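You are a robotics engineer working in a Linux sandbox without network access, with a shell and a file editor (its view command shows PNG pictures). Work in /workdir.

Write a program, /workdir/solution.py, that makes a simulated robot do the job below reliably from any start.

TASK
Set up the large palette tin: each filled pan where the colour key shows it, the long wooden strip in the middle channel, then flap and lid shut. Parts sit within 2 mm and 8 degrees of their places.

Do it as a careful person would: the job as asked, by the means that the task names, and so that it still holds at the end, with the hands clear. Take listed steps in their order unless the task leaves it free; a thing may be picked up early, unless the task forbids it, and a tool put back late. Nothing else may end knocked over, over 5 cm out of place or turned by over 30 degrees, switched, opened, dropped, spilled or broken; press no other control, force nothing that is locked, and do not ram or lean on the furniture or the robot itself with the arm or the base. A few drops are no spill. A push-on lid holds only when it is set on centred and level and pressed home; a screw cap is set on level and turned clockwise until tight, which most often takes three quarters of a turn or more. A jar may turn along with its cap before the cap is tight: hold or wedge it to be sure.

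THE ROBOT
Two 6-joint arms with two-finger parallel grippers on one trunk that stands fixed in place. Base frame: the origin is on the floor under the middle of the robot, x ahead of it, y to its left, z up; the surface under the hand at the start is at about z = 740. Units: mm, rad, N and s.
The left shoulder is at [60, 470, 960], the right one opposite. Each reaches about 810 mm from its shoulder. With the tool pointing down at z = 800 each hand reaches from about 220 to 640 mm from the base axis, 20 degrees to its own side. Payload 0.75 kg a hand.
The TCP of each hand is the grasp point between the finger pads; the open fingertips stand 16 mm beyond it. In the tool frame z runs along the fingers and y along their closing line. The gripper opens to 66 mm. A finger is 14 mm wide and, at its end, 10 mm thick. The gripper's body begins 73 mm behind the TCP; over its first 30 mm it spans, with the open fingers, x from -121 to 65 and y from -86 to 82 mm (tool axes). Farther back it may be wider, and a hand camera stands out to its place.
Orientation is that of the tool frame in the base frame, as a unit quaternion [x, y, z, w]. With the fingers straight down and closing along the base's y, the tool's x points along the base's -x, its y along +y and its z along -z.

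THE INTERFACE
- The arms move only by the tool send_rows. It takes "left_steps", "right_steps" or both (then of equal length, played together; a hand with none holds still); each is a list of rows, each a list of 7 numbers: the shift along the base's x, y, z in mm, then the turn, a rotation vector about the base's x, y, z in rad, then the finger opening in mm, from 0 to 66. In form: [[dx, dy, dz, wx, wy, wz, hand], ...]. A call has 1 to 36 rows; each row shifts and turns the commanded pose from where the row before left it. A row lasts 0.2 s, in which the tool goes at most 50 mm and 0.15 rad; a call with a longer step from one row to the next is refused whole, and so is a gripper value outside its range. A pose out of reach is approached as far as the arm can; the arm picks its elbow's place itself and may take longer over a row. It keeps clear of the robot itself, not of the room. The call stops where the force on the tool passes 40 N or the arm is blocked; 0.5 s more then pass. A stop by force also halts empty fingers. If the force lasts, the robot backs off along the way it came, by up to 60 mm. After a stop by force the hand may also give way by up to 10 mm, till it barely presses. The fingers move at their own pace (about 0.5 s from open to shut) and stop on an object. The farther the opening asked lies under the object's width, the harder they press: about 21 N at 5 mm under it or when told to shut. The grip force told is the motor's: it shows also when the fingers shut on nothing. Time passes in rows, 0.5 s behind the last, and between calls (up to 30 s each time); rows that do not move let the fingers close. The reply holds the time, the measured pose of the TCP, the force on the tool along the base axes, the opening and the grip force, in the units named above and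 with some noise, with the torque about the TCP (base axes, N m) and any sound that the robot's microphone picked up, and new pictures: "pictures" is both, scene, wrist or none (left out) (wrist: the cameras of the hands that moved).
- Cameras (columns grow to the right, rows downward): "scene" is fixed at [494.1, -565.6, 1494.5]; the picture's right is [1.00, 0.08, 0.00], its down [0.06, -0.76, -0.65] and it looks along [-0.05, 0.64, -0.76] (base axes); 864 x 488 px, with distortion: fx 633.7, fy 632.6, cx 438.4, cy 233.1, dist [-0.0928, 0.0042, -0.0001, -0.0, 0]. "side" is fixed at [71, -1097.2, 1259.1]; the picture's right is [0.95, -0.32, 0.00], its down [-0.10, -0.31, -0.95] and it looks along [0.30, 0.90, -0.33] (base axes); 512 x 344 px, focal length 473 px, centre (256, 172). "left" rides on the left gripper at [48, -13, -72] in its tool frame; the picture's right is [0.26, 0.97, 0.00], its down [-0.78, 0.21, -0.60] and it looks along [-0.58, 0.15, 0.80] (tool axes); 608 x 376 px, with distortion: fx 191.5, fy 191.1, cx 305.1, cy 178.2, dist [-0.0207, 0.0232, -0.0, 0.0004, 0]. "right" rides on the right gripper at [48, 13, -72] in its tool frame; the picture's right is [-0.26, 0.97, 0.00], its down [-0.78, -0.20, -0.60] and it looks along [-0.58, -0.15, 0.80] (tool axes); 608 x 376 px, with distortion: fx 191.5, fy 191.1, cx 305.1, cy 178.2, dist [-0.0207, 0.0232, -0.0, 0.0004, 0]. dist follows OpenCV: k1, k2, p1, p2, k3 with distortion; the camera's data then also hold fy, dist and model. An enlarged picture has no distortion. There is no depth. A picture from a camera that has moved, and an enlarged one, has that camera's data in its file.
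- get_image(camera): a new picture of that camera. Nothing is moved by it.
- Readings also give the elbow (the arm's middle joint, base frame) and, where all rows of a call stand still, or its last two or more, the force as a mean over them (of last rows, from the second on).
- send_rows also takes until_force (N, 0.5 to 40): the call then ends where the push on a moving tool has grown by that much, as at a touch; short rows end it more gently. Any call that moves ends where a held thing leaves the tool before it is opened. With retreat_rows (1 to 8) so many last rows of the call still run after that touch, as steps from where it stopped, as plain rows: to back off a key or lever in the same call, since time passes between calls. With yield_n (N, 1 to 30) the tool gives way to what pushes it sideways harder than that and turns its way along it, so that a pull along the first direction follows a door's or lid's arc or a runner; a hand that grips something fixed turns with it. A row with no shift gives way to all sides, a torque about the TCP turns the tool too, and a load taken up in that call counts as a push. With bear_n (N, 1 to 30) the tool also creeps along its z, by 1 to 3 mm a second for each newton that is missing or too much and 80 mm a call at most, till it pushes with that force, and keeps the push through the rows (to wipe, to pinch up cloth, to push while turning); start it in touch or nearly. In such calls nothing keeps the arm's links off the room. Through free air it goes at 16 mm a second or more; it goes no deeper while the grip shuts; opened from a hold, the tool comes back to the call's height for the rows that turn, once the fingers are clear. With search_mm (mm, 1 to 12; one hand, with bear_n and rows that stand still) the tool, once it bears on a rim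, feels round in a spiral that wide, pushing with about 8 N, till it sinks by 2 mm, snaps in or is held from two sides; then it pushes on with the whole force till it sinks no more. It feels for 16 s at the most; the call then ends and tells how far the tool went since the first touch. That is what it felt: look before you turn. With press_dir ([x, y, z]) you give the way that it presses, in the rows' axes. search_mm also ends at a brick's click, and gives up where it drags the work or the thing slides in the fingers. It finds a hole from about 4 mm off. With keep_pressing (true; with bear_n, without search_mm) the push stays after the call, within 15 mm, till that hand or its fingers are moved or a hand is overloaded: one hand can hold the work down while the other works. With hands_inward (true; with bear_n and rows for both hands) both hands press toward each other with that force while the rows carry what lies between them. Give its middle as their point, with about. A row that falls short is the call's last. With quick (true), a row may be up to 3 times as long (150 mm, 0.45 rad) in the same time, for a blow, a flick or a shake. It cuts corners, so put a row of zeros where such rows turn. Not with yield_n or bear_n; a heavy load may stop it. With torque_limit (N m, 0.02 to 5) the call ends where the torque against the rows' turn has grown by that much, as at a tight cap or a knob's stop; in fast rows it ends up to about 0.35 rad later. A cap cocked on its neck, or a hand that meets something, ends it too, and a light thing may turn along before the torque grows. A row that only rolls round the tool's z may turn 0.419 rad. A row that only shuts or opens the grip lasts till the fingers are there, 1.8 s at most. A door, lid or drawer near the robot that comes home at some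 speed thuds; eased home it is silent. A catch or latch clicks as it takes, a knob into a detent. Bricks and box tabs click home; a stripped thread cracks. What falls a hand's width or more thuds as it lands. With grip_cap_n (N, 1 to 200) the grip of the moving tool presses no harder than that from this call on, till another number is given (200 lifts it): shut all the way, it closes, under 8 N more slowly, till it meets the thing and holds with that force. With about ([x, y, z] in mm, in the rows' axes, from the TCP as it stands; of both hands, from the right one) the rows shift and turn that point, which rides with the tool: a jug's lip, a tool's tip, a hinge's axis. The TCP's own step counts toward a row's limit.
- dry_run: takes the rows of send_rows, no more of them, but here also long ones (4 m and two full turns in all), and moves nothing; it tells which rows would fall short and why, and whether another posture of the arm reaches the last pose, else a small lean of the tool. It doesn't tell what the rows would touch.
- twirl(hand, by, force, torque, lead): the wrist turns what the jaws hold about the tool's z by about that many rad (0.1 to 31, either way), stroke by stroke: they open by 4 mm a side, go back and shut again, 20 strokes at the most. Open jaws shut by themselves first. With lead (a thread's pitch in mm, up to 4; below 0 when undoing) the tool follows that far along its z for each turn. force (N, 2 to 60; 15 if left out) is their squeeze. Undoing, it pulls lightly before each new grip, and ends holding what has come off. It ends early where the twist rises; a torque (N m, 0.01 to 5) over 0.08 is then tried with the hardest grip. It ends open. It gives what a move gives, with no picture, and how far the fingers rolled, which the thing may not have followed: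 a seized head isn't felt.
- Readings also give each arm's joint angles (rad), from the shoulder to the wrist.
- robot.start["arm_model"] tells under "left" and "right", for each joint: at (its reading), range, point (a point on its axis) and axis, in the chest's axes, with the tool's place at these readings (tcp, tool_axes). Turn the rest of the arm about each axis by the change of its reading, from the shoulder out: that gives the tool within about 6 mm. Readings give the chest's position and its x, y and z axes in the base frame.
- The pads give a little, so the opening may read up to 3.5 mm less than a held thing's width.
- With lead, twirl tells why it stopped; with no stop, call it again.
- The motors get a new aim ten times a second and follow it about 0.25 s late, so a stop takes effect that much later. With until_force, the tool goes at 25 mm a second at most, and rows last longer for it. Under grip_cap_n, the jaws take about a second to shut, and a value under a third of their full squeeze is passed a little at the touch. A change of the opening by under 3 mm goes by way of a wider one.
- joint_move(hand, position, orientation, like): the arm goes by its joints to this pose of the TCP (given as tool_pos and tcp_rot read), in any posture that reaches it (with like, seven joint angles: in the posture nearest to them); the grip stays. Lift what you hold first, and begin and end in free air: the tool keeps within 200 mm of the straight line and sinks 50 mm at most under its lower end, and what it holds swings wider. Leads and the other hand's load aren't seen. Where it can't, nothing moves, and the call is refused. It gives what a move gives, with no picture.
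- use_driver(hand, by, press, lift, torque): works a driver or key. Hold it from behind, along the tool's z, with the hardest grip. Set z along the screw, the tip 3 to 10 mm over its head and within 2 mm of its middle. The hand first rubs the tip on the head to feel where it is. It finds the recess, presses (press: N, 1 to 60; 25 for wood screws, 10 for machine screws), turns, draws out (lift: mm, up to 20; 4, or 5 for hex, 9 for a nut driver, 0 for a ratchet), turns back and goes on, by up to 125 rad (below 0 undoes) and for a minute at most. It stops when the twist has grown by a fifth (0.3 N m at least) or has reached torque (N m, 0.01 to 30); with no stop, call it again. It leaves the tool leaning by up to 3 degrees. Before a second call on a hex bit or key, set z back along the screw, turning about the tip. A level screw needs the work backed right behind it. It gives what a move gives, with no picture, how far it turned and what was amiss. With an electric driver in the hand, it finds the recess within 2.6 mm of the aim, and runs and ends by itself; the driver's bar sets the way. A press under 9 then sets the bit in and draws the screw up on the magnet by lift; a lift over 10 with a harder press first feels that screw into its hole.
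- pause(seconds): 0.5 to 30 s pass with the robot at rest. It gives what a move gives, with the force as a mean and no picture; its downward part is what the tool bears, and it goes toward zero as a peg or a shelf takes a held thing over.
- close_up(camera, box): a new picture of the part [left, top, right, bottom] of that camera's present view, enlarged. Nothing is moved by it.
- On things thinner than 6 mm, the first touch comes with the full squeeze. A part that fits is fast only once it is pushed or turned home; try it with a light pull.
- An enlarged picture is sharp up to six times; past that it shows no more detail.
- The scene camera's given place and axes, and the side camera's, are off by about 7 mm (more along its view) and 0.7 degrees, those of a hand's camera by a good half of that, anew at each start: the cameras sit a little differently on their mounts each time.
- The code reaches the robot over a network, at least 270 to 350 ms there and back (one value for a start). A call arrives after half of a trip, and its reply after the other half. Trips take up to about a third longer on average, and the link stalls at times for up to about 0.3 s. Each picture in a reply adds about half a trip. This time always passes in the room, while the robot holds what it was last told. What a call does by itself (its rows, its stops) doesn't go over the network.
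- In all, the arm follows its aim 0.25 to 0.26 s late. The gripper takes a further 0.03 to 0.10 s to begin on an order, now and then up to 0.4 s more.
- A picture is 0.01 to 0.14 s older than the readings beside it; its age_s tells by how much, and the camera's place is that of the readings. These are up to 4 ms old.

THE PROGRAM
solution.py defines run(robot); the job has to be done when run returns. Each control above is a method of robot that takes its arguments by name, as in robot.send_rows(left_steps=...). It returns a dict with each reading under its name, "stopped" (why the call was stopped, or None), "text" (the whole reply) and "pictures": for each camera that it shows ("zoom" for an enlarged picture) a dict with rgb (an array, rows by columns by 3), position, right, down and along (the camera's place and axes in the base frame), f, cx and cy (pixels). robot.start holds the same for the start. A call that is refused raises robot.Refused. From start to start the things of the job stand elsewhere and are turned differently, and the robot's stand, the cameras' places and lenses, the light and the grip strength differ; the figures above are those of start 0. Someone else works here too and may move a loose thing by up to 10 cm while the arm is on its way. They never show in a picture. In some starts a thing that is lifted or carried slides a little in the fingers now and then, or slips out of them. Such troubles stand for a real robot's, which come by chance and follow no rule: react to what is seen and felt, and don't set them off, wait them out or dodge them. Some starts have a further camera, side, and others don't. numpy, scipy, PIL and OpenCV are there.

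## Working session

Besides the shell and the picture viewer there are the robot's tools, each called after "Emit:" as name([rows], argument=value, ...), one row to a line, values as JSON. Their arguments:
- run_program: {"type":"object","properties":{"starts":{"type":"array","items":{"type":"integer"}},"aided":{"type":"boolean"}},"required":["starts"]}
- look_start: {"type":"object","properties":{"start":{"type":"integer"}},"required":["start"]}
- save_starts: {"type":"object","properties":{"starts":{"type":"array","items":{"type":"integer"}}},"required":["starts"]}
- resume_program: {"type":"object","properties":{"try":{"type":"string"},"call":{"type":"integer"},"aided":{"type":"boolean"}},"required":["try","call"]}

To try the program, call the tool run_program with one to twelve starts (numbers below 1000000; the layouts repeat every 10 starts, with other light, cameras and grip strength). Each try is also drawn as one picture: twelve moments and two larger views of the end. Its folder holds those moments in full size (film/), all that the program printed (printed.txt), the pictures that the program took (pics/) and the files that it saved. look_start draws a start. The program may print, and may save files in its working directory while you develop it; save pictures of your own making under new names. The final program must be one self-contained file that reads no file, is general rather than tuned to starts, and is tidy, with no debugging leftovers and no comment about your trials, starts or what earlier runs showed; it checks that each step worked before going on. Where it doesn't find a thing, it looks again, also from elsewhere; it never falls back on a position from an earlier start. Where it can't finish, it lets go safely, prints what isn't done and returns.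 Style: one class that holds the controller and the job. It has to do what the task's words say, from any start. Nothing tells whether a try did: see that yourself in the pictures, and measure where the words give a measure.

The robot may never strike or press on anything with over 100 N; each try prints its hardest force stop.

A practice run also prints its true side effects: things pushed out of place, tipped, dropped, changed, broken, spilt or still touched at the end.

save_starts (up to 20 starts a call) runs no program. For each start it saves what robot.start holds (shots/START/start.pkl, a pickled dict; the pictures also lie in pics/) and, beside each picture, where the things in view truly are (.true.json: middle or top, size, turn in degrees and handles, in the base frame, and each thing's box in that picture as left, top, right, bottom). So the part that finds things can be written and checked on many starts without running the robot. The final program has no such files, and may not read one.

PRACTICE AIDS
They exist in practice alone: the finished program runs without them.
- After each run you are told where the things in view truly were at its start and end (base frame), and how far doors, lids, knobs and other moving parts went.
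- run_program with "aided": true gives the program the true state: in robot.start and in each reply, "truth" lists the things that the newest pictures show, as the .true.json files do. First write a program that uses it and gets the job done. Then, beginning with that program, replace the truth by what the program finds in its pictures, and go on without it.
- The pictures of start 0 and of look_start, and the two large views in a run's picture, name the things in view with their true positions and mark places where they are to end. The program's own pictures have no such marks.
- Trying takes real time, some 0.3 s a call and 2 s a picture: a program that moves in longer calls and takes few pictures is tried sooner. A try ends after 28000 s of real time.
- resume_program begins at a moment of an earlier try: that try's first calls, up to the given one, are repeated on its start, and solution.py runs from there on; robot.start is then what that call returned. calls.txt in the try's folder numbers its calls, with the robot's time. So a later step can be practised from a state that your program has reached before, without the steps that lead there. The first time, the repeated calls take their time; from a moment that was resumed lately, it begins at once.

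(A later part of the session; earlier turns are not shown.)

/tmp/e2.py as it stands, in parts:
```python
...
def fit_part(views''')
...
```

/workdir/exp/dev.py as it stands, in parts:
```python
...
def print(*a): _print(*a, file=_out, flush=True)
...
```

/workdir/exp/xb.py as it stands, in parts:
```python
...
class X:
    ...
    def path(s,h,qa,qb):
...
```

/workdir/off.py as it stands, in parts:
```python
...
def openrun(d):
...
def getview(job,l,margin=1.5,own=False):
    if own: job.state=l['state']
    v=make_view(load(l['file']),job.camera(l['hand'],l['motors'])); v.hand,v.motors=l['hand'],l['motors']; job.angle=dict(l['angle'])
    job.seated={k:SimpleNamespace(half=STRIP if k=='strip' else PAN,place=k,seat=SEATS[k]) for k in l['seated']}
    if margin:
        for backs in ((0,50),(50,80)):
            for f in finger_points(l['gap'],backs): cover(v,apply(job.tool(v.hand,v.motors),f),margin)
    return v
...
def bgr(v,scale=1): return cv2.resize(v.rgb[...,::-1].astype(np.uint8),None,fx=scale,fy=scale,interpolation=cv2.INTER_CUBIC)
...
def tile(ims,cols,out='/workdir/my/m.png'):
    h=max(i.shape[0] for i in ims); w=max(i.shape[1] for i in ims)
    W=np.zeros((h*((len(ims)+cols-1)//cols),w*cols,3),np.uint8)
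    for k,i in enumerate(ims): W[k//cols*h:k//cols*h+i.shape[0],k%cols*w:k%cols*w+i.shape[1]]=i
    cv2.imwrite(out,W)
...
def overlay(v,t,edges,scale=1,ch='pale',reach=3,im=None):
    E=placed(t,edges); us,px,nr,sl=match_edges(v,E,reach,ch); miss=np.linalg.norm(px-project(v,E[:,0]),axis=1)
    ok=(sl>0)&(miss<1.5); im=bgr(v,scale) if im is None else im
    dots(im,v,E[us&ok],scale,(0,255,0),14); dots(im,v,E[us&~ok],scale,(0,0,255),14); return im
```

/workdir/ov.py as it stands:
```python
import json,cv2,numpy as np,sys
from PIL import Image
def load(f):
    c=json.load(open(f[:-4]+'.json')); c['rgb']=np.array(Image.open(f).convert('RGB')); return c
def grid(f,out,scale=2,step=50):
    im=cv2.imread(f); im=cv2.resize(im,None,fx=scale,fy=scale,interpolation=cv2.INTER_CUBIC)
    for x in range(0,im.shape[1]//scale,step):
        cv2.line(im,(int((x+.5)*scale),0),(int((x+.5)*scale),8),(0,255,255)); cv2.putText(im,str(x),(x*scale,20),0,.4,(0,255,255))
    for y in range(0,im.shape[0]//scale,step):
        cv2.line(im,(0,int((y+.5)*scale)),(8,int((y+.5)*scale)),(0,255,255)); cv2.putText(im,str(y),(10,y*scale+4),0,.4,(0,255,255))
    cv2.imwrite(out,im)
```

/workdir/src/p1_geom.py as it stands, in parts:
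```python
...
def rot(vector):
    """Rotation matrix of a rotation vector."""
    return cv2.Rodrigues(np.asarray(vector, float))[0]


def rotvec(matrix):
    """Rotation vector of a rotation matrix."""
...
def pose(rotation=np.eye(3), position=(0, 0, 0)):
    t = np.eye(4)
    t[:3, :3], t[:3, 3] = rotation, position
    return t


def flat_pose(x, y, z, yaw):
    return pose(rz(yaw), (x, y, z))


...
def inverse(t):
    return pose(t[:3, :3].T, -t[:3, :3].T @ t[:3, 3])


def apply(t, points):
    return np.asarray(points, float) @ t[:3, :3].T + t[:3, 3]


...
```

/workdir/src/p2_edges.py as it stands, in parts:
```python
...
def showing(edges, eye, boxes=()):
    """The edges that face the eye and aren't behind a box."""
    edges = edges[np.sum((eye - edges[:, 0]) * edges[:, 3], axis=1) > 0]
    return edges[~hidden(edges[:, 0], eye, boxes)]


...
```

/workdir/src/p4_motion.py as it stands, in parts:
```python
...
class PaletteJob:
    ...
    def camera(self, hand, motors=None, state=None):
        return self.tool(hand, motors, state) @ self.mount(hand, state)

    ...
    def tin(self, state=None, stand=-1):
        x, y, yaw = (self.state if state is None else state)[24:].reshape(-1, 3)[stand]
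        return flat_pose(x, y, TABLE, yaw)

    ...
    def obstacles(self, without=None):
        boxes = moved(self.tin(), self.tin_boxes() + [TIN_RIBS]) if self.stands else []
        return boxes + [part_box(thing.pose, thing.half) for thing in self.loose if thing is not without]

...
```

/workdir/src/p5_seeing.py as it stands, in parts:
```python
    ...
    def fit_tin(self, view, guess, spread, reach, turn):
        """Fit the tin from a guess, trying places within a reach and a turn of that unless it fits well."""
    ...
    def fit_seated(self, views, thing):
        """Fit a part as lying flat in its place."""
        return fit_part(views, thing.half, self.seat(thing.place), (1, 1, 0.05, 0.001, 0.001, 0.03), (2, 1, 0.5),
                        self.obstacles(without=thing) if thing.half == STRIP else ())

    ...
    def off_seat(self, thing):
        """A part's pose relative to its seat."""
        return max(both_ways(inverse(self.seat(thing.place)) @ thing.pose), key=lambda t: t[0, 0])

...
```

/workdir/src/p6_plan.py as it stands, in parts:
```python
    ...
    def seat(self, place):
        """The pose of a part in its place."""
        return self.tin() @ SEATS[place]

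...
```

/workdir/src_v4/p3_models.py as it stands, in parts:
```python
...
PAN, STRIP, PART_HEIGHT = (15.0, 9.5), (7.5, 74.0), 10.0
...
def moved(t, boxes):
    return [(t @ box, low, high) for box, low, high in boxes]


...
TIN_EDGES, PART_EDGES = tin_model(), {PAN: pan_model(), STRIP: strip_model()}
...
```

```bash
cd /workdir; cat exp/dev.py exp/y7.py; cat off.py; cat tt.py sc.py
```

```text
import pickle, time as _time, traceback
np.set_printoptions(precision=1, suppress=True, linewidth=170)
LOG = []
_out = open('dev.txt', 'w')
_print = print
def print(*a): _print(*a, file=_out, flush=True)
_fit_pose = fit_pose


class Spy:
    def __init__(s, robot): s.now = None; s.r = robot; s.start = robot.start; s.Refused = robot.Refused; s.n = 0; s.truth = {}; s.last = None; s.take(robot.start)
    def take(s, r):
        if r.get('truth'): s.now = r['truth']
    def __getattr__(s, k):
        f = getattr(s.r, k)
        def g(**a):
            s.n += 1; r = f(**a); s.take(r); s.last = r
            if r.get('stopped') or 'out of reach' in r['text']: print('  !! call', s.n, k, r.get('stopped'), r['text'][:300].replace('\n', ' | '))
            snd = [l for l in r['text'].split('\n') if 'sound' in l.lower() or 'heard' in l.lower()]
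            if snd: print('  ~ call', s.n, snd)
            return r
        return g


class Dev(PaletteJob):
    def __init__(s, robot):
        super().__init__(Spy(robot))
    def say(s, *a): print(f"[{s.reading['time']:.0f}s #{s.robot.n}]", *a)
    def view_of(s, hand, points, margin=1.5):
        v = super().view_of(hand, points, margin); v.n = s.robot.n
        LOG.append(dict(n=v.n, hand=hand, motors=v.motors, state=s.state.copy(), gap=s.reading[hand + '_finger_gap'], angle=dict(s.angle),
                        seated=list(s.seated), held=s.held[hand] and dict(vars(s.held[hand])), truth=getattr(s.robot, 'now', None), points=np.array(points)))
        return v
    def dump(s):
        pickle.dump(dict(log=LOG, state=s.state, doubt=s.doubt, mount=s.nominal_mount, shoulder=s.shoulder, key=s.key, ground=s.ground.astype(np.float16), bare=s.bare,
                         loose=[vars(t) for t in s.loose], foot=s.card_foot), open('log.pkl', 'wb'))


def run(robot):
    job = DEV(robot)
    try: job.experiment()
    except Exception: print(traceback.format_exc()[-1500:]); _print('EXC')
    finally: job.dump()


SH = []
_resembles = resembles
def resembles(view, fit, thing):
    SH.append((round(float(fit.share), 2), int(fit.count))); return _resembles(view, fit, thing)
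def d6(d): return f"{d[:3, 3]} {rotvec(d) * 57.3}"


class DEV(Dev):
    SHOTS = True
    def carry_out(s, thing, move):
        if hasattr(move, 'way'):
            s.way = move.way
            s.say('MOVE', thing.place, thing.pose[:3, 3], move.hand, 'w', move.way.width, 'lean', move.way.lean, 'gap', move.gap, 'c %.1f' % move.cost, 'seat' if move.seating else move.target[:2, 3])
        else:
            s.say('DRAG', thing.place, thing.pose[:3, 3], move.name, 'c %.1f' % move.cost, (move.last - move.first)[:3, 3])
        super().carry_out(thing, move)
    def pick(s, thing, move):
        ok = super().pick(thing, move)
        if not ok: s.say('  pick failed', s.reading[move.hand + '_finger_gap'])
        return ok
    def refit(s, hand, thing, at):
        r = super().refit(hand, thing, at)
        if r is None: s.say('  refit None', SH[-1])
        elif np.abs(difference(r, at)[:3]).max() > 3 or SH[-1][0] < 0.8: s.say('  refit', difference(r, at)[:3], SH[-1])
        return r
    def settle(s, *a, **k):
        ok = super().settle(*a, **k)
        if not ok: s.say('  settle failed')
        return ok
    def travel(s, hand, end):
        ok = super().travel(hand, end)
        if not ok: s.say('  travel failed', end[:3, 3])
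        return ok
    def check_hold(s, hand):
        old = s.held[hand].hold; super().check_hold(hand); d = inverse(old) @ s.held[hand].hold
        if old is s.held[hand].hold: s.say('  hold unseen')
        elif np.abs(d[:3, 3]).max() > 0.7 or np.abs(rotvec(d)).max() > 0.04: s.say('  hold', d6(d))
    def tin_near(s, hand, place):
        r = super().tin_near(hand, place); s.near = r
        if r is None: s.say('  tin not seen', s.tf)
        return r
    def see_tin(s, view, search=False):
        n, old = s.stands, s.stands and s.tin(); r = super().see_tin(view, search)
        if s.stands != n: s.say('  NEW STAND', s.state[-3:] * (1, 1, 57.3), n and difference(s.tin(), old)[:2])
        return r
    def fit_tin(s, *a):
        f = super().fit_tin(*a); s.tf = (round(float(f.share), 2), int(f.count)); return f
    def two_views(s, *a):
        n = s.robot.n; r = super().two_views(*a)
        if len(r) < 2 or s.robot.n - n > 5: s.say('  two_views', len(r), s.robot.n - n, s.tf)
        return r
    def press(s, touch, depth=PRESS):
        s.say('  press', touch.name, depth); super().press(touch, depth)
    def rise(s, hand, gap=None):
        if s.gap[hand] == 0: s.say('  tip', apply(inverse(s.tin()) @ s.tool(hand), FINGERTIP), s.reading[hand + '_ft_force'])
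        return super().rise(hand, gap)
    def find_tin(s, hand):
        s.say('  find_tin', hand); super().find_tin(hand)
    def let_go(s, hand, opening):
        th = s.held[hand]
        if opening < 10:
            d = inverse((s.tin() if s.near is None else s.near) @ SEATS[th.place]) @ s.tool(hand) @ th.hold; d = min(both_ways(d), key=lambda t: -t[0, 0])
            s.say('  release', d6(d))
        super().let_go(hand, opening)
    def put_aside(s, hand):
        s.say('  PUT ASIDE', s.holding(hand)); super().put_aside(hand)
    def locate(s, hand, thing, point):
        r = super().locate(hand, thing, point)
        s.say('  locate', thing.place, r, 'SEATED' if thing.place in s.seated else r and (d6(s.off_seat(thing)) if s.in_tin(thing.pose) else thing.pose[:3, 3]), SH[-1:])
        return r
    def survey(s, *a, **k):
        super().survey(*a, **k); s.say('SURVEY', len(s.loose), [t.place for t in s.loose], 'foot', s.card_foot, 'dt', [t.place is not None and t.half == PAN and round(float(np.linalg.norm(t.tint - s.key[t.place]))) for t in s.loose])
    def play(s, plan, gaps):
        s.say('LEAF', plan.hand, 'c %.1f' % plan.cost, {k: v if k == 'name' else np.round(v, 2).tolist() for k, v in vars(plan.way).items()}, difference(s.tool(plan.hand), s.tin() @ plan.steps[0][1])[:3], s.reading[plan.hand + '_finger_gap'])
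        r = super().play(plan, gaps); s.shot(); return r
    def see_leaf(s, hand, name):
        super().see_leaf(hand, name); s.say('  see_leaf', name, '%.0f' % np.degrees(s.angle[name]), s.tf); s.shot()
    def all_sit(s):
        n = len(s.seated); r = super().all_sit()
        if n == 15: s.say('ALL_SIT', r); s.shot()
        return r
    def shot(s):
        if s.SHOTS:
            r = s.robot.close_up(camera='scene', box=[250, 90, 630, 370]); s.say('   shot', [(t.get('now'), t['centre'], t.get('yaw')) for t in r.get('truth') or [] if 'tin' in t['name']])
    def experiment(s):
        s.work(); s.shot(); s.say('DONE')
# offline harness: rebuild views of a dev run
import pickle,glob,json,sys,os
src=''.join(open(f).read() for f in sorted(glob.glob('/workdir/src/p[1-9]_*.py')))
exec(src)
from ov import load
np.set_printoptions(precision=2,suppress=True,linewidth=170)
def openrun(d):
    d=d if '/' in d else glob.glob('/workdir/runs/'+d+'*')[0]
    R=pickle.load(open(d+'/log.pkl','rb')); F=sorted(glob.glob(d+'/pics/*zoom.png'),key=lambda f:int(os.path.basename(f).split('_')[0]))
    F=[f for f in F if json.load(open(f[:-3]+'json'))['position'][2]<1200]
    job=PaletteJob.__new__(PaletteJob); job.shoulder=R['shoulder']; job.nominal_mount=R['mount']; job.state=R['state']; job.doubt=R['doubt']; job.key=R['key']
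    job.loose=[]; job.seated={}; job.angle={n:0. for n in LEAVES}; job.held={h:None for h in HANDS}; job.sightings=[]; job.attempts=Counter(); job.card_foot=R['foot']
    job.ground=R['ground'].astype(float); job.bare=R['bare']; job.R=R
    for l,f in zip(R['log'],F): l['file']=f
    return job,R['log']
def getview(job,l,margin=1.5,own=False):
    if own: job.state=l['state']
    v=make_view(load(l['file']),job.camera(l['hand'],l['motors'])); v.hand,v.motors=l['hand'],l['motors']; job.angle=dict(l['angle'])
    job.seated={k:SimpleNamespace(half=STRIP if k=='strip' else PAN,place=k,seat=SEATS[k]) for k in l['seated']}
    if margin:
        for backs in ((0,50),(50,80)):
            for f in finger_points(l['gap'],backs): cover(v,apply(job.tool(v.hand,v.motors),f),margin)
    return v
def at_of(l,z=740):
    p=l['points']; c=p.mean(0); d=p[2]-p[0]
    return flat_pose(c[0],c[1],z,np.arctan2(d[1],d[0]))
def bgr(v,scale=1): return cv2.resize(v.rgb[...,::-1].astype(np.uint8),None,fx=scale,fy=scale,interpolation=cv2.INTER_CUBIC)
def dots(im,v,P,scale=1,col=(0,255,0),r=12):
    P=P[:,0] if P.ndim==3 else P
    for u in project(v,P):
        if abs(u).max()<3000: cv2.circle(im,tuple(int(round(x)) for x in ((u+.5)*scale-.5)*16),r,col,-1,cv2.LINE_AA,4)
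    return im
def tile(ims,cols,out='/workdir/my/m.png'):
    h=max(i.shape[0] for i in ims); w=max(i.shape[1] for i in ims)
    W=np.zeros((h*((len(ims)+cols-1)//cols),w*cols,3),np.uint8)
    for k,i in enumerate(ims): W[k//cols*h:k//cols*h+i.shape[0],k%cols*w:k%cols*w+i.shape[1]]=i
    cv2.imwrite(out,W)
def truth(k):
    T={}
    for f in glob.glob(f'/workdir/shots/{k%10}/pics/*.true.json'):
        for t in json.load(open(f))['things']: T[(t['name'],tuple(t['centre']))]=t
    return list(T.values())
def setseated(job,l):
    job.seated={k:SimpleNamespace(half=STRIP if k=='strip' else PAN,place=k,seat=SEATS[k]) for k in l['seated']}
def heldcover(job,v,l):
    if l['held']:
        th=SimpleNamespace(**l['held']); cover(v,corners(part_box(job.tool(v.hand,v.motors)@th.hold,th.half)),1.5)
def overlay(v,t,edges,scale=1,ch='pale',reach=3,im=None):
    E=placed(t,edges); us,px,nr,sl=match_edges(v,E,reach,ch); miss=np.linalg.norm(px-project(v,E[:,0]),axis=1)
    ok=(sl>0)&(miss<1.5); im=bgr(v,scale) if im is None else im
    dots(im,v,E[us&ok],scale,(0,255,0),14); dots(im,v,E[us&~ok],scale,(0,0,255),14); return im
# tin's true place over the views of a dev run
import pickle,glob,sys
for d in sorted(glob.glob('/workdir/runs/'+sys.argv[1]+'*')):
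    L=pickle.load(open(d+'/log.pkl','rb'))['log']; last=None; out=[]
    for l in L:
        t=[t for t in l['truth'] or [] if t['name']=='large palette tin']
        if t:
            c=(t[0]['centre'][0],t[0]['centre'][1],t[0]['yaw'])
            if c!=last: out.append(f"#{prev if last else 0}-{l['n']} {c}")
            last=c; prev=l['n']
    print(d[-12:],' '.join(out))
# montage of the scene-camera zooms of a run: python3 sc.py RUN first last [scale cols]
import glob,json,cv2,sys,numpy as np
d=glob.glob('/workdir/runs/'+sys.argv[1]+'*')[0]; a,b=int(sys.argv[2]),int(sys.argv[3]); sc=float(sys.argv[4]) if len(sys.argv)>4 else .4; c=int(sys.argv[5]) if len(sys.argv)>5 else 3
F=sorted(glob.glob(d+'/pics/*zoom.png'),key=lambda f:int(f.split('/')[-1].split('_')[0]))
S=[f for f in F if json.load(open(f[:-3]+'json'))['position'][2]>1200]; print(len(S))
ims=[cv2.resize(cv2.imread(f),None,fx=sc,fy=sc,interpolation=cv2.INTER_AREA) for f in S[a:b]]
h,w=ims[0].shape[:2]; W=np.zeros((h*((len(ims)+c-1)//c),w*c,3),np.uint8)
for k,i in enumerate(ims): W[k//c*h:k//c*h+h,k%c*w:k%c*w+w]=i
cv2.imwrite('/workdir/my/m.png',W)
```

```bash
cd /workdir; cat runs/025_start21/dev.txt | cut -c1-210 | tail -90
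```

```text
[668s #287]   release [ 0.8  0.2 13.5] [-0.1  0.   0.2]
[680s #293]   locate 4 True SEATED [(0.95, 312)]
[680s #293] MOVE 6 [452.5 110.4 740. ] left w 19.0 lean 0 gap 31.0 c 1.7 [262.  40.]
[688s #295]   refit [2.3 0.8 0.6] (0.77, 126)
[722s #310]   locate 6 True [260.6  41.2 740. ] [(0.47, 154)]
[722s #310] MOVE 6 [260.6  41.2 740. ] right w 19.0 lean 0 gap 31.0 c 1.7 seat
[750s #321]   hold [-2.8  0.5  1.2] [ 1.1 -3.6  1. ]
[754s #324]   hold [1.3 0.2 0.3] [ 1.2 -5.4  1.3]
[766s #330]   hold [ 1.1 -1.1 -1.5] [-4.8  6.4 -1.3]
[775s #335]   hold [-0.2  0.4  0.5] [ 2.9 -9.4  1.8]
[778s #336]   release [-1.1  0.2 15.8] [ 2.8 -9.3  2.2]
[790s #342]   locate 6 True SEATED [(0.69, 227)]
[811s #349] LEAF right c 0.1 {'side': -1, 'radius': 70, 'flip': 1, 'roll': 1, 'axis': [0.0, 0.69, -0.72], 'cost': 0.0, 'name': ('flap', True, -1, 70)} [ 1.6 -0.  -0.5] 56.0
[817s #351]    shot [(None, [440.0, -43.0, 748.0], -93.0), (95.0, [387.0, -40.0, 805.0], None)]
[832s #356]   NEW STAND [442.3 -43.8  -3.6] [-0.8  1.2]
[832s #356]   see_leaf flap 85 (0.97, 277)
[832s #357]    shot [(None, [440.0, -43.0, 748.0], -93.0)]
[832s #357]   find_tin right
[890s #381] SURVEY 3 [1, 13, 2] foot 614.0 dt [6, 4, 10]
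[890s #381] MOVE 1 [321.6  35.6 740. ] left w 19.0 lean 7 gap 31.0 c 1.5 [262.   8.]
[920s #391]   hold [ 0.9  0.1 -1. ] [ 0.6 -0.8  0. ]
[937s #399]   locate 1 True [260.    8.6 740. ] [(0.95, 312)]
[937s #399] MOVE 13 [319.7 -36.9 740. ] right w 30.0 lean 14 gap 42.0 c 2.0 [262. -40.]
[988s #416]   locate 13 True [261.  -40.2 740. ] [(1.0, 328)]
[988s #416] MOVE 2 [306.4 -95.8 740. ] right w 30.0 lean 0 gap 42.0 c 1.9 [262.  56.]
[1021s #426]   hold [-0.   0.1 -0.8] [1.  0.1 0.1]
[1038s #434]   locate 2 True [260.8  54.8 740. ] [(1.0, 328)]
[1053s #438] LEAF left c 0.1 {'side': 1, 'radius': 70, 'flip': 1, 'roll': 1, 'axis': [0.0, -0.55, -0.84], 'cost': 0.0, 'name': ('flap', np.False_, 1, 70)} [-0.1  1.3 -1. ] 56.2
[1058s #440]    shot [(None, [440.0, -44.0, 748.0], -93.0), (180.0, [343.0, -39.0, 757.0], None)]
[1069s #444]   see_leaf flap 0 (0.92, 265)
[1069s #445]    shot [(None, [440.0, -44.0, 748.0], -93.0)]
[1069s #445] MOVE 1 [260.    8.6 740. ] left w 19.0 lean -14 gap 31.0 c 1.5 seat
[1093s #454]   hold [ 0.5 -0.3 -0.1] [-1.  -3.3 -0.4]
[1109s #461]   release [ 0.1 -0.5 10.4] [-1.4 -1.5  0.4]
[1123s #467]   locate 1 True SEATED [(0.83, 273)]
[1123s #467] MOVE 13 [261.  -40.2 740. ] right w 30.0 lean 0 gap 42.0 c 1.7 seat
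[1167s #484]   release [-0.7 -0.9 13.2] [-1.6  0.2  0.3]
[1181s #490]   locate 13 True SEATED [(1.0, 328)]
[1181s #490] MOVE 2 [260.8  54.8 740. ] right w 19.0 lean -7 gap 31.0 c 1.3 seat
[1218s #505]   release [-0.4 -0.7  9. ] [-0.1 -0.7 -0.2]
[1232s #511]   locate 2 True SEATED [(1.0, 328)]
[1232s #511]   find_tin right
[1321s #546] SURVEY 1 ['strip'] foot 614.0 dt [False]
[1321s #546] MOVE strip [489.4  66.5 740. ] left w 15.0 lean -20 gap 27.0 c 2.6 seat
[1330s #548]   refit [3.1 0.4 0.1] (0.72, 144)
[1352s #556]   hold [ 0.1 -3.1  3.6] [-1.4  3.5 -0.4]
[1362s #561]   release [-0.8  0.8 13.1] [1.2 0.2 0.2]
[1376s #567]   locate strip False False [(0.0, 0)]
[1376s #567]   find_tin left
[1393s #573]   locate strip False False [(0.0, 0)]
[1393s #573]   find_tin left
[1445s #592] SURVEY 0 [] foot 614.0 dt []
[1455s #596]   locate strip False False [(0.0, 0)]
[1466s #600]   locate strip False False [(0.03, 2)]
[1477s #604]   locate strip True SEATED [(0.63, 165)]
[1496s #612]   locate 7 True SEATED [(0.92, 301)]
[1505s #616]   locate 6 True SEATED [(0.74, 244)]
[1518s #620]   locate strip False False [(0.0, 0)]
[1518s #620]   find_tin right
[1534s #626]   locate strip False False [(0.01, 1)]
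[1534s #626]   find_tin right
[1588s #645] SURVEY 0 [] foot 614.0 dt []
[1603s #650]   locate strip False False [(0.0, 0)]
[1615s #654]   locate strip False False [(0.1, 9)]
[1627s #658]   locate strip True SEATED [(0.67, 174)]
[1627s #658] ALL_SIT True
[1627s #659]    shot [(None, [440.0, -44.0, 748.0], -93.0)]
[1648s #665] LEAF left c 0.1 {'side': 1, 'radius': 70, 'flip': 1, 'roll': 1, 'axis': [0.0, -0.69, -0.72], 'cost': 0.0, 'name': ('flap', True, 1, 70)} [3.1 1.3 0.3] 56.1
[1653s #667]    shot [(None, [441.0, -46.0, 748.0], -91.0)]
[1666s #671]   NEW STAND [442.3 -46.4  -1.2] [ 0.7 -2.5]
[1666s #671]   see_leaf flap 85 (0.94, 275)
[1666s #672]    shot [(None, [441.0, -46.0, 748.0], -91.0)]
[1680s #676] LEAF right c 0.0 {'side': -1, 'radius': 70, 'flip': -1, 'roll': 1, 'axis': [0.0, 0.55, -0.84], 'cost': 0.0, 'name': ('flap', np.False_, -1, 70)} [ 2.4 -1.   1.8] 56.0
[1686s #678]    shot [(None, [441.0, -42.0, 748.0], -91.0)]
[1698s #682]   see_leaf flap 180 (0.97, 279)
[1698s #683]    shot [(None, [441.0, -42.0, 748.0], -91.0)]
[1712s #688] LEAF right c 0.6 {'side': -1, 'radius': 80, 'heading': 3.14, 'first': 0.3, 'last': 1.15, 'lean': 0, 'cost': 0.4, 'name': ('lid', True, -1, 80)} [-1.3  0.4 -2.8] 1.7
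[1717s #690]    shot [(None, [442.0, -44.0, 748.0], -92.0)]
[1728s #694]   see_leaf lid 92 (1.0, 122)
[1728s #695]    shot [(None, [442.0, -44.0, 748.0], -92.0)]
[1741s #699] LEAF left c 0.0 {'side': 1, 'radius': 70, 'flip': 1, 'roll': 1, 'axis': [0.0, -0.55, -0.84], 'cost': 0.0, 'name': ('lid', np.False_, 1, 70)} [ 0.9  0.4 -0.7] 56.2
[1746s #701]    shot [(None, [442.0, -45.0, 748.0], -92.0), (4.0, [442.0, -45.0, 767.0], None)]
  ~ call 702 ['heard: click']
[1764s #709]   see_leaf lid 180 (0.24, 48)
[1764s #710]    shot [(None, [442.0, -45.0, 748.0], -92.0)]
[1764s #710]   press ('right', 12, 0) 4.0
[1780s #715]   tip [-25.3   0.3  25.3] [-9.5, -11.4, 7.8]
The tin is filled and shut.
[1792s #721]    shot [(None, [442.0, -44.0, 748.0], -92.0)]
[1792s #721] DONE
```

```bash
cd /workdir; grep -n -A14 "MOVE strip" runs/025_start2[0345]/dev.txt | cut -c1-200 | sed 's/runs.025_//;s/.dev.txt//'
```

```text
start20:93:[1360s #581] MOVE strip [437.8  67.5 740. ] left w 15.0 lean -20 gap 27.0 c 2.3 seat
start20-94-[1368s #583]   refit [-4.   0.4  0.1] (1.0, 211)
start20-95-[1392s #592]   hold [0.2 0.3 1.2] [ 0.4  2.2 -0. ]
start20-96-[1402s #597]   release [-1.2  1.6  8.1] [ 0.5  0.3 -0. ]
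start20-97-[1417s #603]   locate strip True SEATED [(0.6, 186)]
start20-98-[1442s #612]   locate 7 True SEATED [(0.98, 323)]
start20-99-[1451s #616]   locate 6 True SEATED [(0.6, 196)]
start20-100-[1463s #620]   locate strip True SEATED [(0.61, 194)]
start20-101-[1463s #620] ALL_SIT True
start20-102-[1463s #621]    shot [(None, [434.0, -54.0, 748.0], -87.0)]
start20-103-[1480s #627] LEAF right c 0.3 {'side': -1, 'radius': 82, 'flip': 1, 'roll': 1, 'axis': [0.0, 0.69, -0.72], 'cost': 0.3, 'name': ('flap', True, -1, 82)} [3.2 0.  1.7] 55.8
start20-104-[1486s #629]    shot [(None, [435.0, -51.0, 748.0], -88.0)]
start20-105-[1498s #633]   NEW STAND [429.1 -48.9   1.6] [-0.   2.7]
start20-106-[1498s #633]   see_leaf flap 85 (0.96, 274)
start20-107-[1498s #634]    shot [(None, [435.0, -51.0, 748.0], -88.0)]
--
start23:83:[1184s #491] MOVE strip [533.8  25.3 744.4] left w 15.0 lean -20 gap 27.0 c 3.4 [358.  56.]
start23-84-[1196s #493]   refit [ 6.3 -0.2 -0.1] (1.0, 105)
start23-85-[1216s #500]   hold [ 0.7 -0.2  0.7] [-0.9  3.2 -0. ]
start23-86-[1236s #509]   locate strip True [361.5  55.9 740. ] [(0.74, 317)]
start23:87:[1236s #509] MOVE strip [361.5  55.9 740. ] right w 15.0 lean -20 gap 27.0 c 1.8 seat
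start23-88-[1250s #512]   refit [-1.   0.3  0.3] (0.69, 137)
start23-89-[1274s #521]   hold [ 0.  -2.8  0.2] [-1.1 -3.3  0.1]
start23-90-[1290s #528]   release [-0.9  0.2  9.7] [-0.7  0.1  0.1]
start23-91-[1305s #534]   locate strip False False [(0.01, 2)]
start23-92-[1305s #534]   find_tin right
start23-93-[1324s #540]   locate strip False False [(0.01, 3)]
start23-94-[1324s #540]   find_tin right
start23-95-[1374s #559] SURVEY 0 [] foot 682.0 dt []
start23-96-[1389s #564]   locate strip False False [(0.0, 0)]
start23-97-[1399s #568]   locate strip True [ 0.2 -2.1  0. ] [ 0.  -0.  -0.1] [(0.56, 154)]
start23-98-[1399s #568] DRAG strip [443.6 -96.3 742.3] ('right', 0, 0) c 0.0 [0.3 6.1 0. ]
start23-99-[1399s #568]   press ('right', 0, 0) 4.0
start23-100-[1414s #573]   tip [ 3.4  4.5 13.2] [-10.7, -11.0, 7.7]
start23-101-[1420s #576]   NEW STAND [446.2 -91.8  -7.2] [2.5 2.4]
--
start24:99:[1311s #547] MOVE strip [515.1  69.8 740. ] left w 15.0 lean -20 gap 27.0 c 2.2 seat
start24-100-[1320s #549]   refit [-4.  -0.2  0.3] (0.89, 163)
start24-101-[1343s #558]   hold [ 0.1 -2.8  0.3] [-0.7  1.5  0.1]
start24-102-[1357s #565]   release [-0.3 -0.3 10.3] [-0.1  0.1 -0. ]
start24-103-[1371s #571]   locate strip True SEATED [(0.61, 192)]
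start24-104-[1397s #580]   locate 6 True SEATED [(0.65, 213)]
start24-105-[1409s #584]   locate strip True SEATED [(0.62, 199)]
start24-106-[1409s #584] ALL_SIT True
start24-107-[1409s #585]    shot [(None, [420.0, -51.0, 748.0], -92.0)]
start24-108-[1429s #591] LEAF left c 0.1 {'side': 1, 'radius': 70, 'flip': 1, 'roll': 1, 'axis': [0.0, -0.69, -0.72], 'cost': 0.0, 'name': ('flap', True, 1, 70)} [ 0.2 -0.2  0.4] 55.9
start24-109-[1435s #593]    shot [(None, [421.0, -54.0, 748.0], -91.0)]
start24-110-[1449s #598]   NEW STAND [425.7 -48.1   0.1] [ 0.8 -2.9]
start24-111-[1449s #598]   see_leaf flap 84 (0.94, 269)
start24-112-[1449s #599]    shot [(None, [421.0, -54.0, 748.0], -91.0)]
start24-113-[1457s #602] LEAF left c 0.0 {'side': 1, 'radius': 70, 'flip': -1, 'roll': 1, 'axis': [0.0, -0.55, -0.84], 'cost': 0.0, 'name': ('flap', np.False_, 1, 70)} [ 0.3  0.7 -1.4
--
start25:83:[1216s #496] MOVE strip [481.5 121.1 740. ] left w 15.0 lean -14 gap 27.0 c 1.6 seat
start25-84-[1249s #507]   hold [0.  0.6 1.8] [ 0.6  3.1 -0.1]
start25-85-[1274s #518]   hold [-0.  -3.2 -0.2] [-0.   0.1 -0. ]
start25-86-[1290s #525]   release [-0.2  0.4 12.5] [ 0.1  0.  -0. ]
start25-87-[1304s #531]   locate strip True SEATED [(0.56, 178)]
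start25-88-[1323s #539]   locate 6 True SEATED [(0.61, 200)]
start25-89-[1335s #543]   locate strip True SEATED [(0.56, 178)]
start25-90-[1335s #543] ALL_SIT True
start25-91-[1335s #544]    shot [(None, [439.0, -6.0, 748.0], -93.0)]
start25-92-[1361s #552] LEAF right c 0.2 {'side': -1, 'radius': 70, 'flip': 1, 'roll': 1, 'axis': [0.0, 0.69, -0.72], 'cost': 0.0, 'name': ('flap', True, -1, 70)} [ 1.7 -1.8  1.3] 55.
start25-93-[1366s #554]    shot [(None, [440.0, -3.0, 748.0], -95.0)]
start25-94-[1379s #558]   NEW STAND [432.8  -0.4  -5.3] [0.1 3.3]
start25-95-[1379s #558]   see_leaf flap 85 (0.97, 276)
start25-96-[1379s #559]    shot [(None, [440.0, -3.0, 748.0], -95.0)]
start25-97-[1387s #562] LEAF right c 0.1 {'side': -1, 'radius': 70, 'flip': -1, 'roll': 1, 'axis': [0.0, 0.55, -0.84], 'cost': 0.0, 'name': ('flap', np.False_, -1, 70)} [ 1.1 -1.1  0.
```

```bash
cd /workdir; cat > t46.py <<'E'
from off import *
run=sys.argv[1]; ns=list(map(int,sys.argv[2:]))
job,L=openrun(run); ims=[]
for l in L:
    if l['n'] in ns:
        v=getview(job,l,0,True); im=bgr(v); cv2.putText(im,str(l['n']),(5,20),0,.7,(0,255,255),2); ims.append(im)
        print(l['n'],[ (t['centre'],t.get('yaw')) for t in l['truth'] if 'strip' in t['name'] or 'wood' in t['name']])
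tile(ims,2)
E
python3 - <<'E'
import sys; sys.path.insert(0,'/workdir')
import os; os.chdir('/workdir')
from off import *
job,L=openrun('025_start21')
print([l['n'] for l in L if 540<l['n']<660])
print(set(t['name'] for t in L[0]['truth']))
E
```

```text
[542, 544, 546, 548, 555, 556, 559, 560, 565, 567, 569, 571, 573, 575, 577, 579, 581, 583, 586, 588, 590, 592, 594, 596, 598, 600, 602, 604, 606, 608, 610, 612, 614, 616, 618, 620, 622, 624, 626, 628, 630, 632, 634, 636, 639, 641, 643, 645, 648, 650, 652, 654, 656, 658]
{'large palette tin', 'thumb nut', 'long wooden strip', 'filled pan'}
```

```bash
cd /workdir; python3 t46.py 025_start21 548 555 556 560 565 567
```

```text
548 [([490.0, 68.0, 745.0], -3.0)]
555 [([439.0, -42.0, 774.0], -93.0)]
556 [([439.0, -42.0, 774.0], -93.0)]
560 [([440.0, -41.0, 761.0], -92.0)]
565 [([440.0, -40.0, 751.0], -93.0)]
567 [([440.0, -40.0, 751.0], -93.0)]
```

View /workdir/my/m.png

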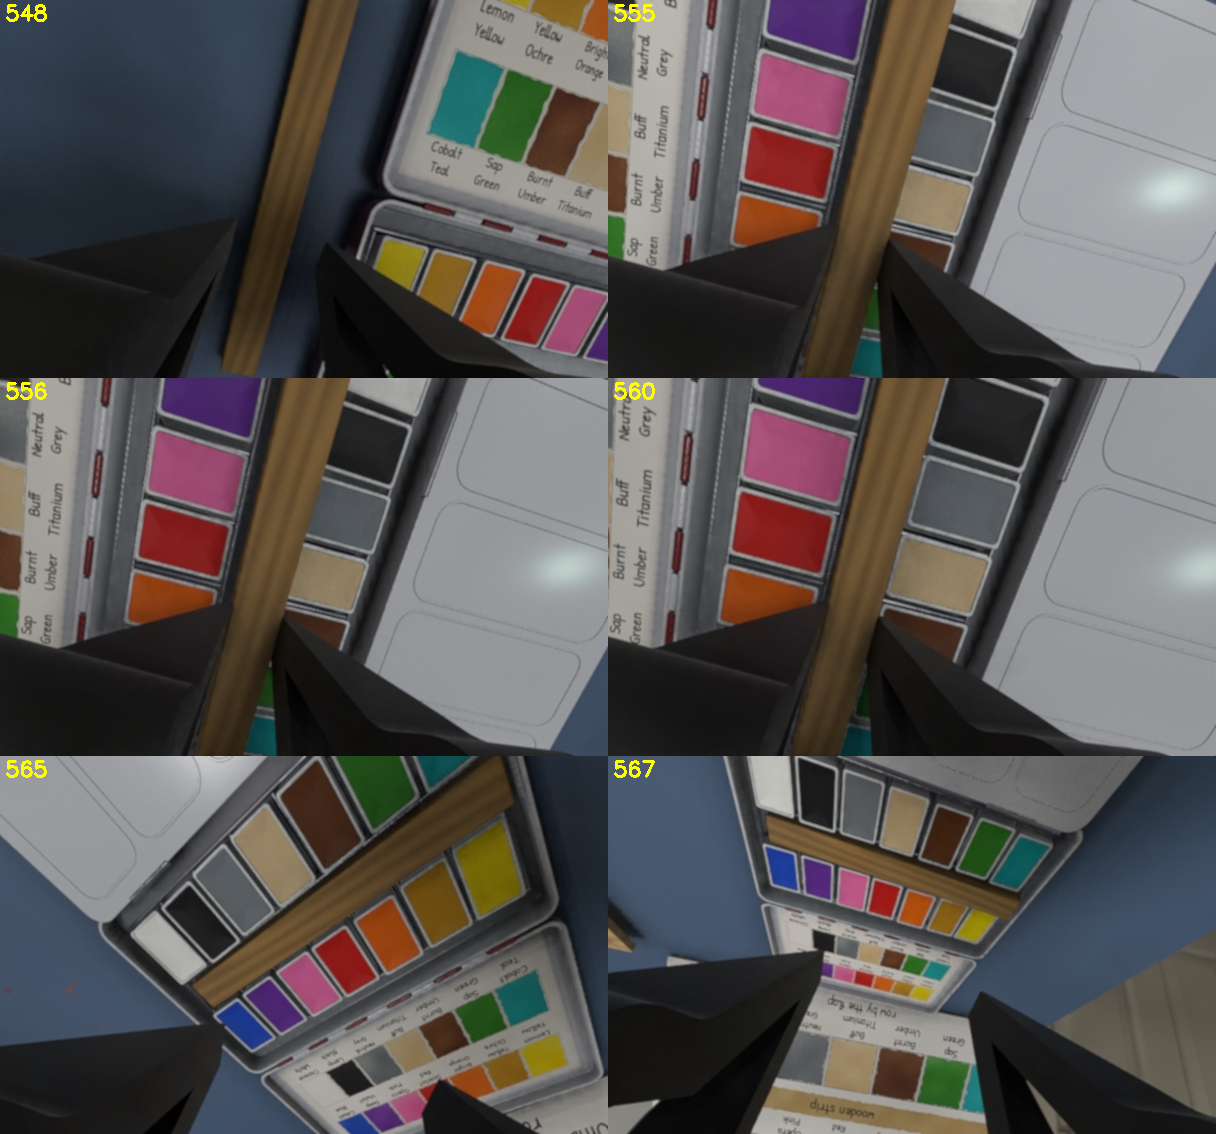

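```bash
cd /workdir; cat > t47.py <<'E'
from off import *
def pair(job,L,ns):
    vs=[]
    for n in ns:
        l=[l for l in L if l['n']==n][0]; v=getview(job,l,1.5,True)
        f=job.fit_tin(v,job.tin(),(5,5,2,.01,.01,.05),28,.155); v.tin=f.pose; v.l=l; v.tf=f.share; vs.append(v)
    for v in vs: v.camera=job.tin()@inverse(v.tin)@v.camera
    return vs
def truoff(l):
    s=[t for t in l['truth'] if 'strip' in t['name']]; t=[t for t in l['truth'] if 'large' in t['name']]
    if not s or not t: return None
    T=flat_pose(*t[0]['centre'][:2],748,np.radians(t[0]['yaw']+90)); return apply(inverse(T),s[0]['centre'])
CASES=[('025_start21',(565,567)),('025_start21',(602,604)),('025_start21',(618,620)),('025_start21',(656,658)),('025_start20',(601,603)),('025_start20',(618,620)),('025_start24',(569,571)),('025_start24',(582,584)),('025_start25',(529,531)),('025_start25',(541,543)),('025_start23',(532,534)),('025_start23',(566,568))]
if __name__=='__main__':
  ims=[]
  for run,ns in CASES:
    job,L=openrun(run); vs=pair(job,L,ns); job.seated.pop('strip',None)
    th=SimpleNamespace(half=STRIP,place='strip',tint=0); boxes=job.obstacles()
    f0=job.fit_seated(vs,th); th.pose=f0.pose
    print(run,ns,truoff(vs[0].l),'seated %.2f %d %.1f'%(f0.share,f0.count,f0.score),job.off_seat(th)[:3,3],[round(v.tf,2) for v in vs])
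    fits=[fit_part(vs,STRIP,job.seat('strip')@pose(rot((s/150*np.sign(y),0,0)),(0,y,s/2)),(3,3,3,.2,.2,.15),(3,2,1,.5),boxes) for y,s in ((0,0),(3,4.2),(-3,4.2),(6,4.2),(-6,4.2))]
    for f in fits:
        th.pose=f.pose; o=job.off_seat(th); print('     %.2f %d %.1f'%(f.share,f.count,f.score),o[:3,3],rotvec(o)*57.3)
    if ns[0] in (565,601,529):
      for v in vs:
        near=moved(inverse(f0.pose),boxes); ims.append(overlay(v,f0.pose,showing(PART_EDGES[STRIP],apply(inverse(f0.pose),v.camera[:3,3]),near),1,'warm'))
  tile(ims,2)
E
python3 t47.py
```

```text
025_start21 (565, 567) [-0.21  3.99  3.  ] seated 0.48 154 58.2 [ 0.31 -0.    0.01] [np.float64(0.73), np.float64(0.74)]
     0.87 279 103.0 [-0.33  3.83  2.74] [ 2.23 -2.4   0.16]
     0.88 282 104.0 [-0.34  3.84  2.76] [ 2.24 -2.41  0.16]
     0.75 241 87.0 [-0.32 -3.33  2.48] [ 1.97 -2.4   0.08]
     0.88 283 104.3 [-0.33  3.84  2.76] [ 2.25 -2.44  0.16]
     0.72 229 85.5 [ -0.29 -10.16   2.28] [ 0.97 -2.63 -0.23]
025_start21 (602, 604) [-0.21  3.99  3.  ] seated 0.67 175 65.7 [ 0.53  0.   -0.  ] [np.float64(0.83), np.float64(0.77)]
     0.75 192 76.4 [1.58 3.81 0.02] [ 0.04 -4.78 -0.96]
     0.86 217 85.5 [0.4  4.11 1.76] [ 2.59 -3.83  0.43]
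     0.73 193 75.4 [ 0.55 -3.87  1.51] [ 2.43 -4.44  0.27]
     0.85 216 85.0 [0.41 4.12 1.75] [ 2.59 -3.83  0.42]
     0.73 195 75.2 [ 0.57 -7.11  1.36] [ 2.39 -4.39  0.27]
025_start21 (618, 620) [-0.21  3.99  3.  ] seated 0.44 141 55.2 [0.08 0.   0.01] [np.float64(0.81), np.float64(0.83)]
     0.80 255 94.5 [-0.18  1.37  2.7 ] [ 2.31 -2.82  0.04]
     0.84 269 102.9 [-0.26  3.83  2.65] [ 2.18 -2.1   0.03]
     0.75 242 90.6 [-0.17 -2.93  2.52] [ 2.33 -2.79  0.05]
     0.85 272 104.1 [-0.27  3.86  2.64] [ 2.13 -2.01  0.02]
     0.76 236 89.9 [ -0.21 -10.83   2.25] [ 2.18 -2.57  0.02]
025_start21 (656, 658) [-0.21  3.99  3.  ] seated 0.68 175 65.4 [ 0.56  0.   -0.  ] [np.float64(0.83), np.float64(0.77)]
     0.79 201 79.3 [0.92 3.98 1.04] [ 1.56 -4.15 -0.13]
     0.87 219 85.8 [0.41 4.09 1.71] [ 2.56 -3.67  0.44]
     0.76 196 75.9 [ 0.87 -3.08  1.25] [ 1.58 -5.05 -0.19]
     0.87 219 85.8 [0.42 4.1  1.69] [ 2.57 -3.64  0.44]
     0.74 197 75.4 [ 0.94 -7.3   0.98] [ 1.33 -5.04 -0.32]
025_start20 (601, 603) [ 0.95 -1.05  3.  ] seated 0.62 190 75.1 [1.13 0.   0.02] [np.float64(0.85), np.float64(0.87)]
     0.94 286 118.3 [ 0.36 -2.14  2.48] [-1.89  1.07  0.17]
     0.88 268 109.1 [0.33 2.97 2.36] [-1.89  1.08  0.17]
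     0.94 289 120.5 [ 0.37 -2.14  2.49] [-1.89  1.03  0.17]
     0.87 260 106.6 [ 0.31 11.28  2.11] [-1.88  1.04  0.18]
     0.87 269 111.1 [ 0.37 -5.98  2.65] [-1.91  1.    0.16]
025_start20 (618, 620) [ 0.95 -1.05  3.  ] seated 0.64 204 83.8 [ 0.66 -1.9   0.01] [np.float64(0.81), np.float64(0.82)]
     0.97 311 133.3 [ 0.46 -1.97  2.69] [-2.45 -0.15 -0.27]
     0.89 287 118.7 [0.41 1.98 2.74] [-2.35 -0.43 -0.18]
     0.96 310 132.9 [ 0.46 -2.02  2.72] [-2.43 -0.24 -0.26]
     0.84 272 114.8 [ 0.37 10.99  2.48] [-2.31 -0.43 -0.11]
     0.87 284 121.9 [ 0.29 -8.49  3.19] [-2.2  -0.18 -0.1 ]
025_start24 (569, 571) [ 0.17 -5.    3.  ] seated 0.59 184 69.6 [0.27 0.   0.  ] [np.float64(0.76), np.float64(0.71)]
     0.85 263 105.0 [0.49 1.31 1.75] [-2.67 -3.35  0.09]
     0.84 263 105.0 [0.49 1.4  1.76] [-2.67 -3.4   0.09]
     0.90 280 114.3 [ 0.51 -4.83  2.08] [-2.64 -3.52  0.1 ]
     0.80 248 98.5 [0.5  5.6  1.59] [-2.71 -3.48  0.09]
     0.90 280 114.3 [ 0.51 -4.84  2.08] [-2.64 -3.53  0.11]
025_start24 (582, 584) [ 0.17 -5.    3.  ] seated 0.60 191 76.5 [0.08 0.01 0.01] [np.float64(0.85), np.float64(0.87)]
     0.87 278 113.3 [-0.39  0.27  2.6 ] [-2.16 -0.3   0.13]
     0.84 271 110.5 [-0.39  2.99  2.5 ] [-2.16 -0.28  0.13]
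     0.96 307 127.5 [-0.35 -4.67  2.74] [-2.17 -0.36  0.13]
     0.84 272 111.7 [-0.4  11.09  2.24] [-2.16 -0.39  0.15]
     0.95 305 126.7 [-0.35 -4.7   2.74] [-2.15 -0.37  0.13]
025_start25 (529, 531) [0.89 2.05 3.  ] seated 0.56 178 69.7 [ 0.87 -0.17  0.01] [np.float64(0.82), np.float64(0.89)]
     0.70 224 93.8 [ 2.25  3.07 -0.83] [-2.03 -6.16 -1.03]
     0.85 274 111.8 [0.1  2.63 2.84] [ 2.41 -0.24  0.16]
     0.75 243 95.3 [ 0.1  -3.35  2.65] [ 2.36 -0.3   0.14]
     0.85 275 112.3 [0.1  2.63 2.84] [ 2.42 -0.25  0.16]
     0.73 238 97.6 [  0.13 -11.04   2.39] [ 2.29 -0.4   0.1 ]
025_start25 (541, 543) [0.89 2.05 3.  ] seated 0.56 178 69.5 [ 0.9  -0.    0.01] [np.float64(0.81), np.float64(0.89)]
     0.67 214 90.2 [1.57 2.83 0.41] [-0.75 -4.21 -0.76]
     0.85 276 111.9 [0.08 2.6  2.89] [ 2.46 -0.12  0.18]
     0.76 246 95.1 [ 0.07 -3.59  2.7 ] [ 2.4  -0.14  0.15]
     0.85 277 112.4 [0.08 2.6  2.89] [ 2.45 -0.13  0.18]
     0.71 230 93.2 [  0.09 -11.     2.41] [ 2.34 -0.18  0.12]
025_start23 (532, 534) [ 0.24 -1.99  3.  ] seated 0.47 149 60.2 [-0.13 -1.99  0.01] [np.float64(0.72), np.float64(0.75)]
     0.96 303 122.0 [-0.59 -2.28  2.64] [-2.09 -1.82 -0.3 ]
     0.85 273 108.8 [-0.52  2.99  2.47] [-2.13 -2.   -0.32]
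     0.96 306 123.1 [-0.53 -2.3   2.63] [-2.06 -2.03 -0.26]
     0.83 263 104.4 [-0.54  6.95  2.34] [-2.13 -1.85 -0.31]
     0.87 272 109.2 [-0.66 -8.49  2.89] [-2.09 -1.73 -0.3 ]
025_start23 (566, 568) [ 0.24 -1.99  3.  ] seated 0.59 160 62.7 [ 0.22 -1.99  0.01] [np.float64(0.78), np.float64(0.73)]
     0.93 253 100.1 [ 0.07 -2.18  2.2 ] [-2.38 -3.1  -0.44]
     0.83 234 90.5 [0.12 3.01 1.9 ] [-2.31 -2.92 -0.41]
     0.93 253 100.1 [ 0.06 -2.19  2.21] [-2.38 -3.1  -0.44]
     0.79 228 88.0 [0.15 7.95 1.69] [-2.28 -2.82 -0.4 ]
     0.87 231 90.7 [-0.   -8.05  2.35] [-2.28 -2.79 -0.39]
```

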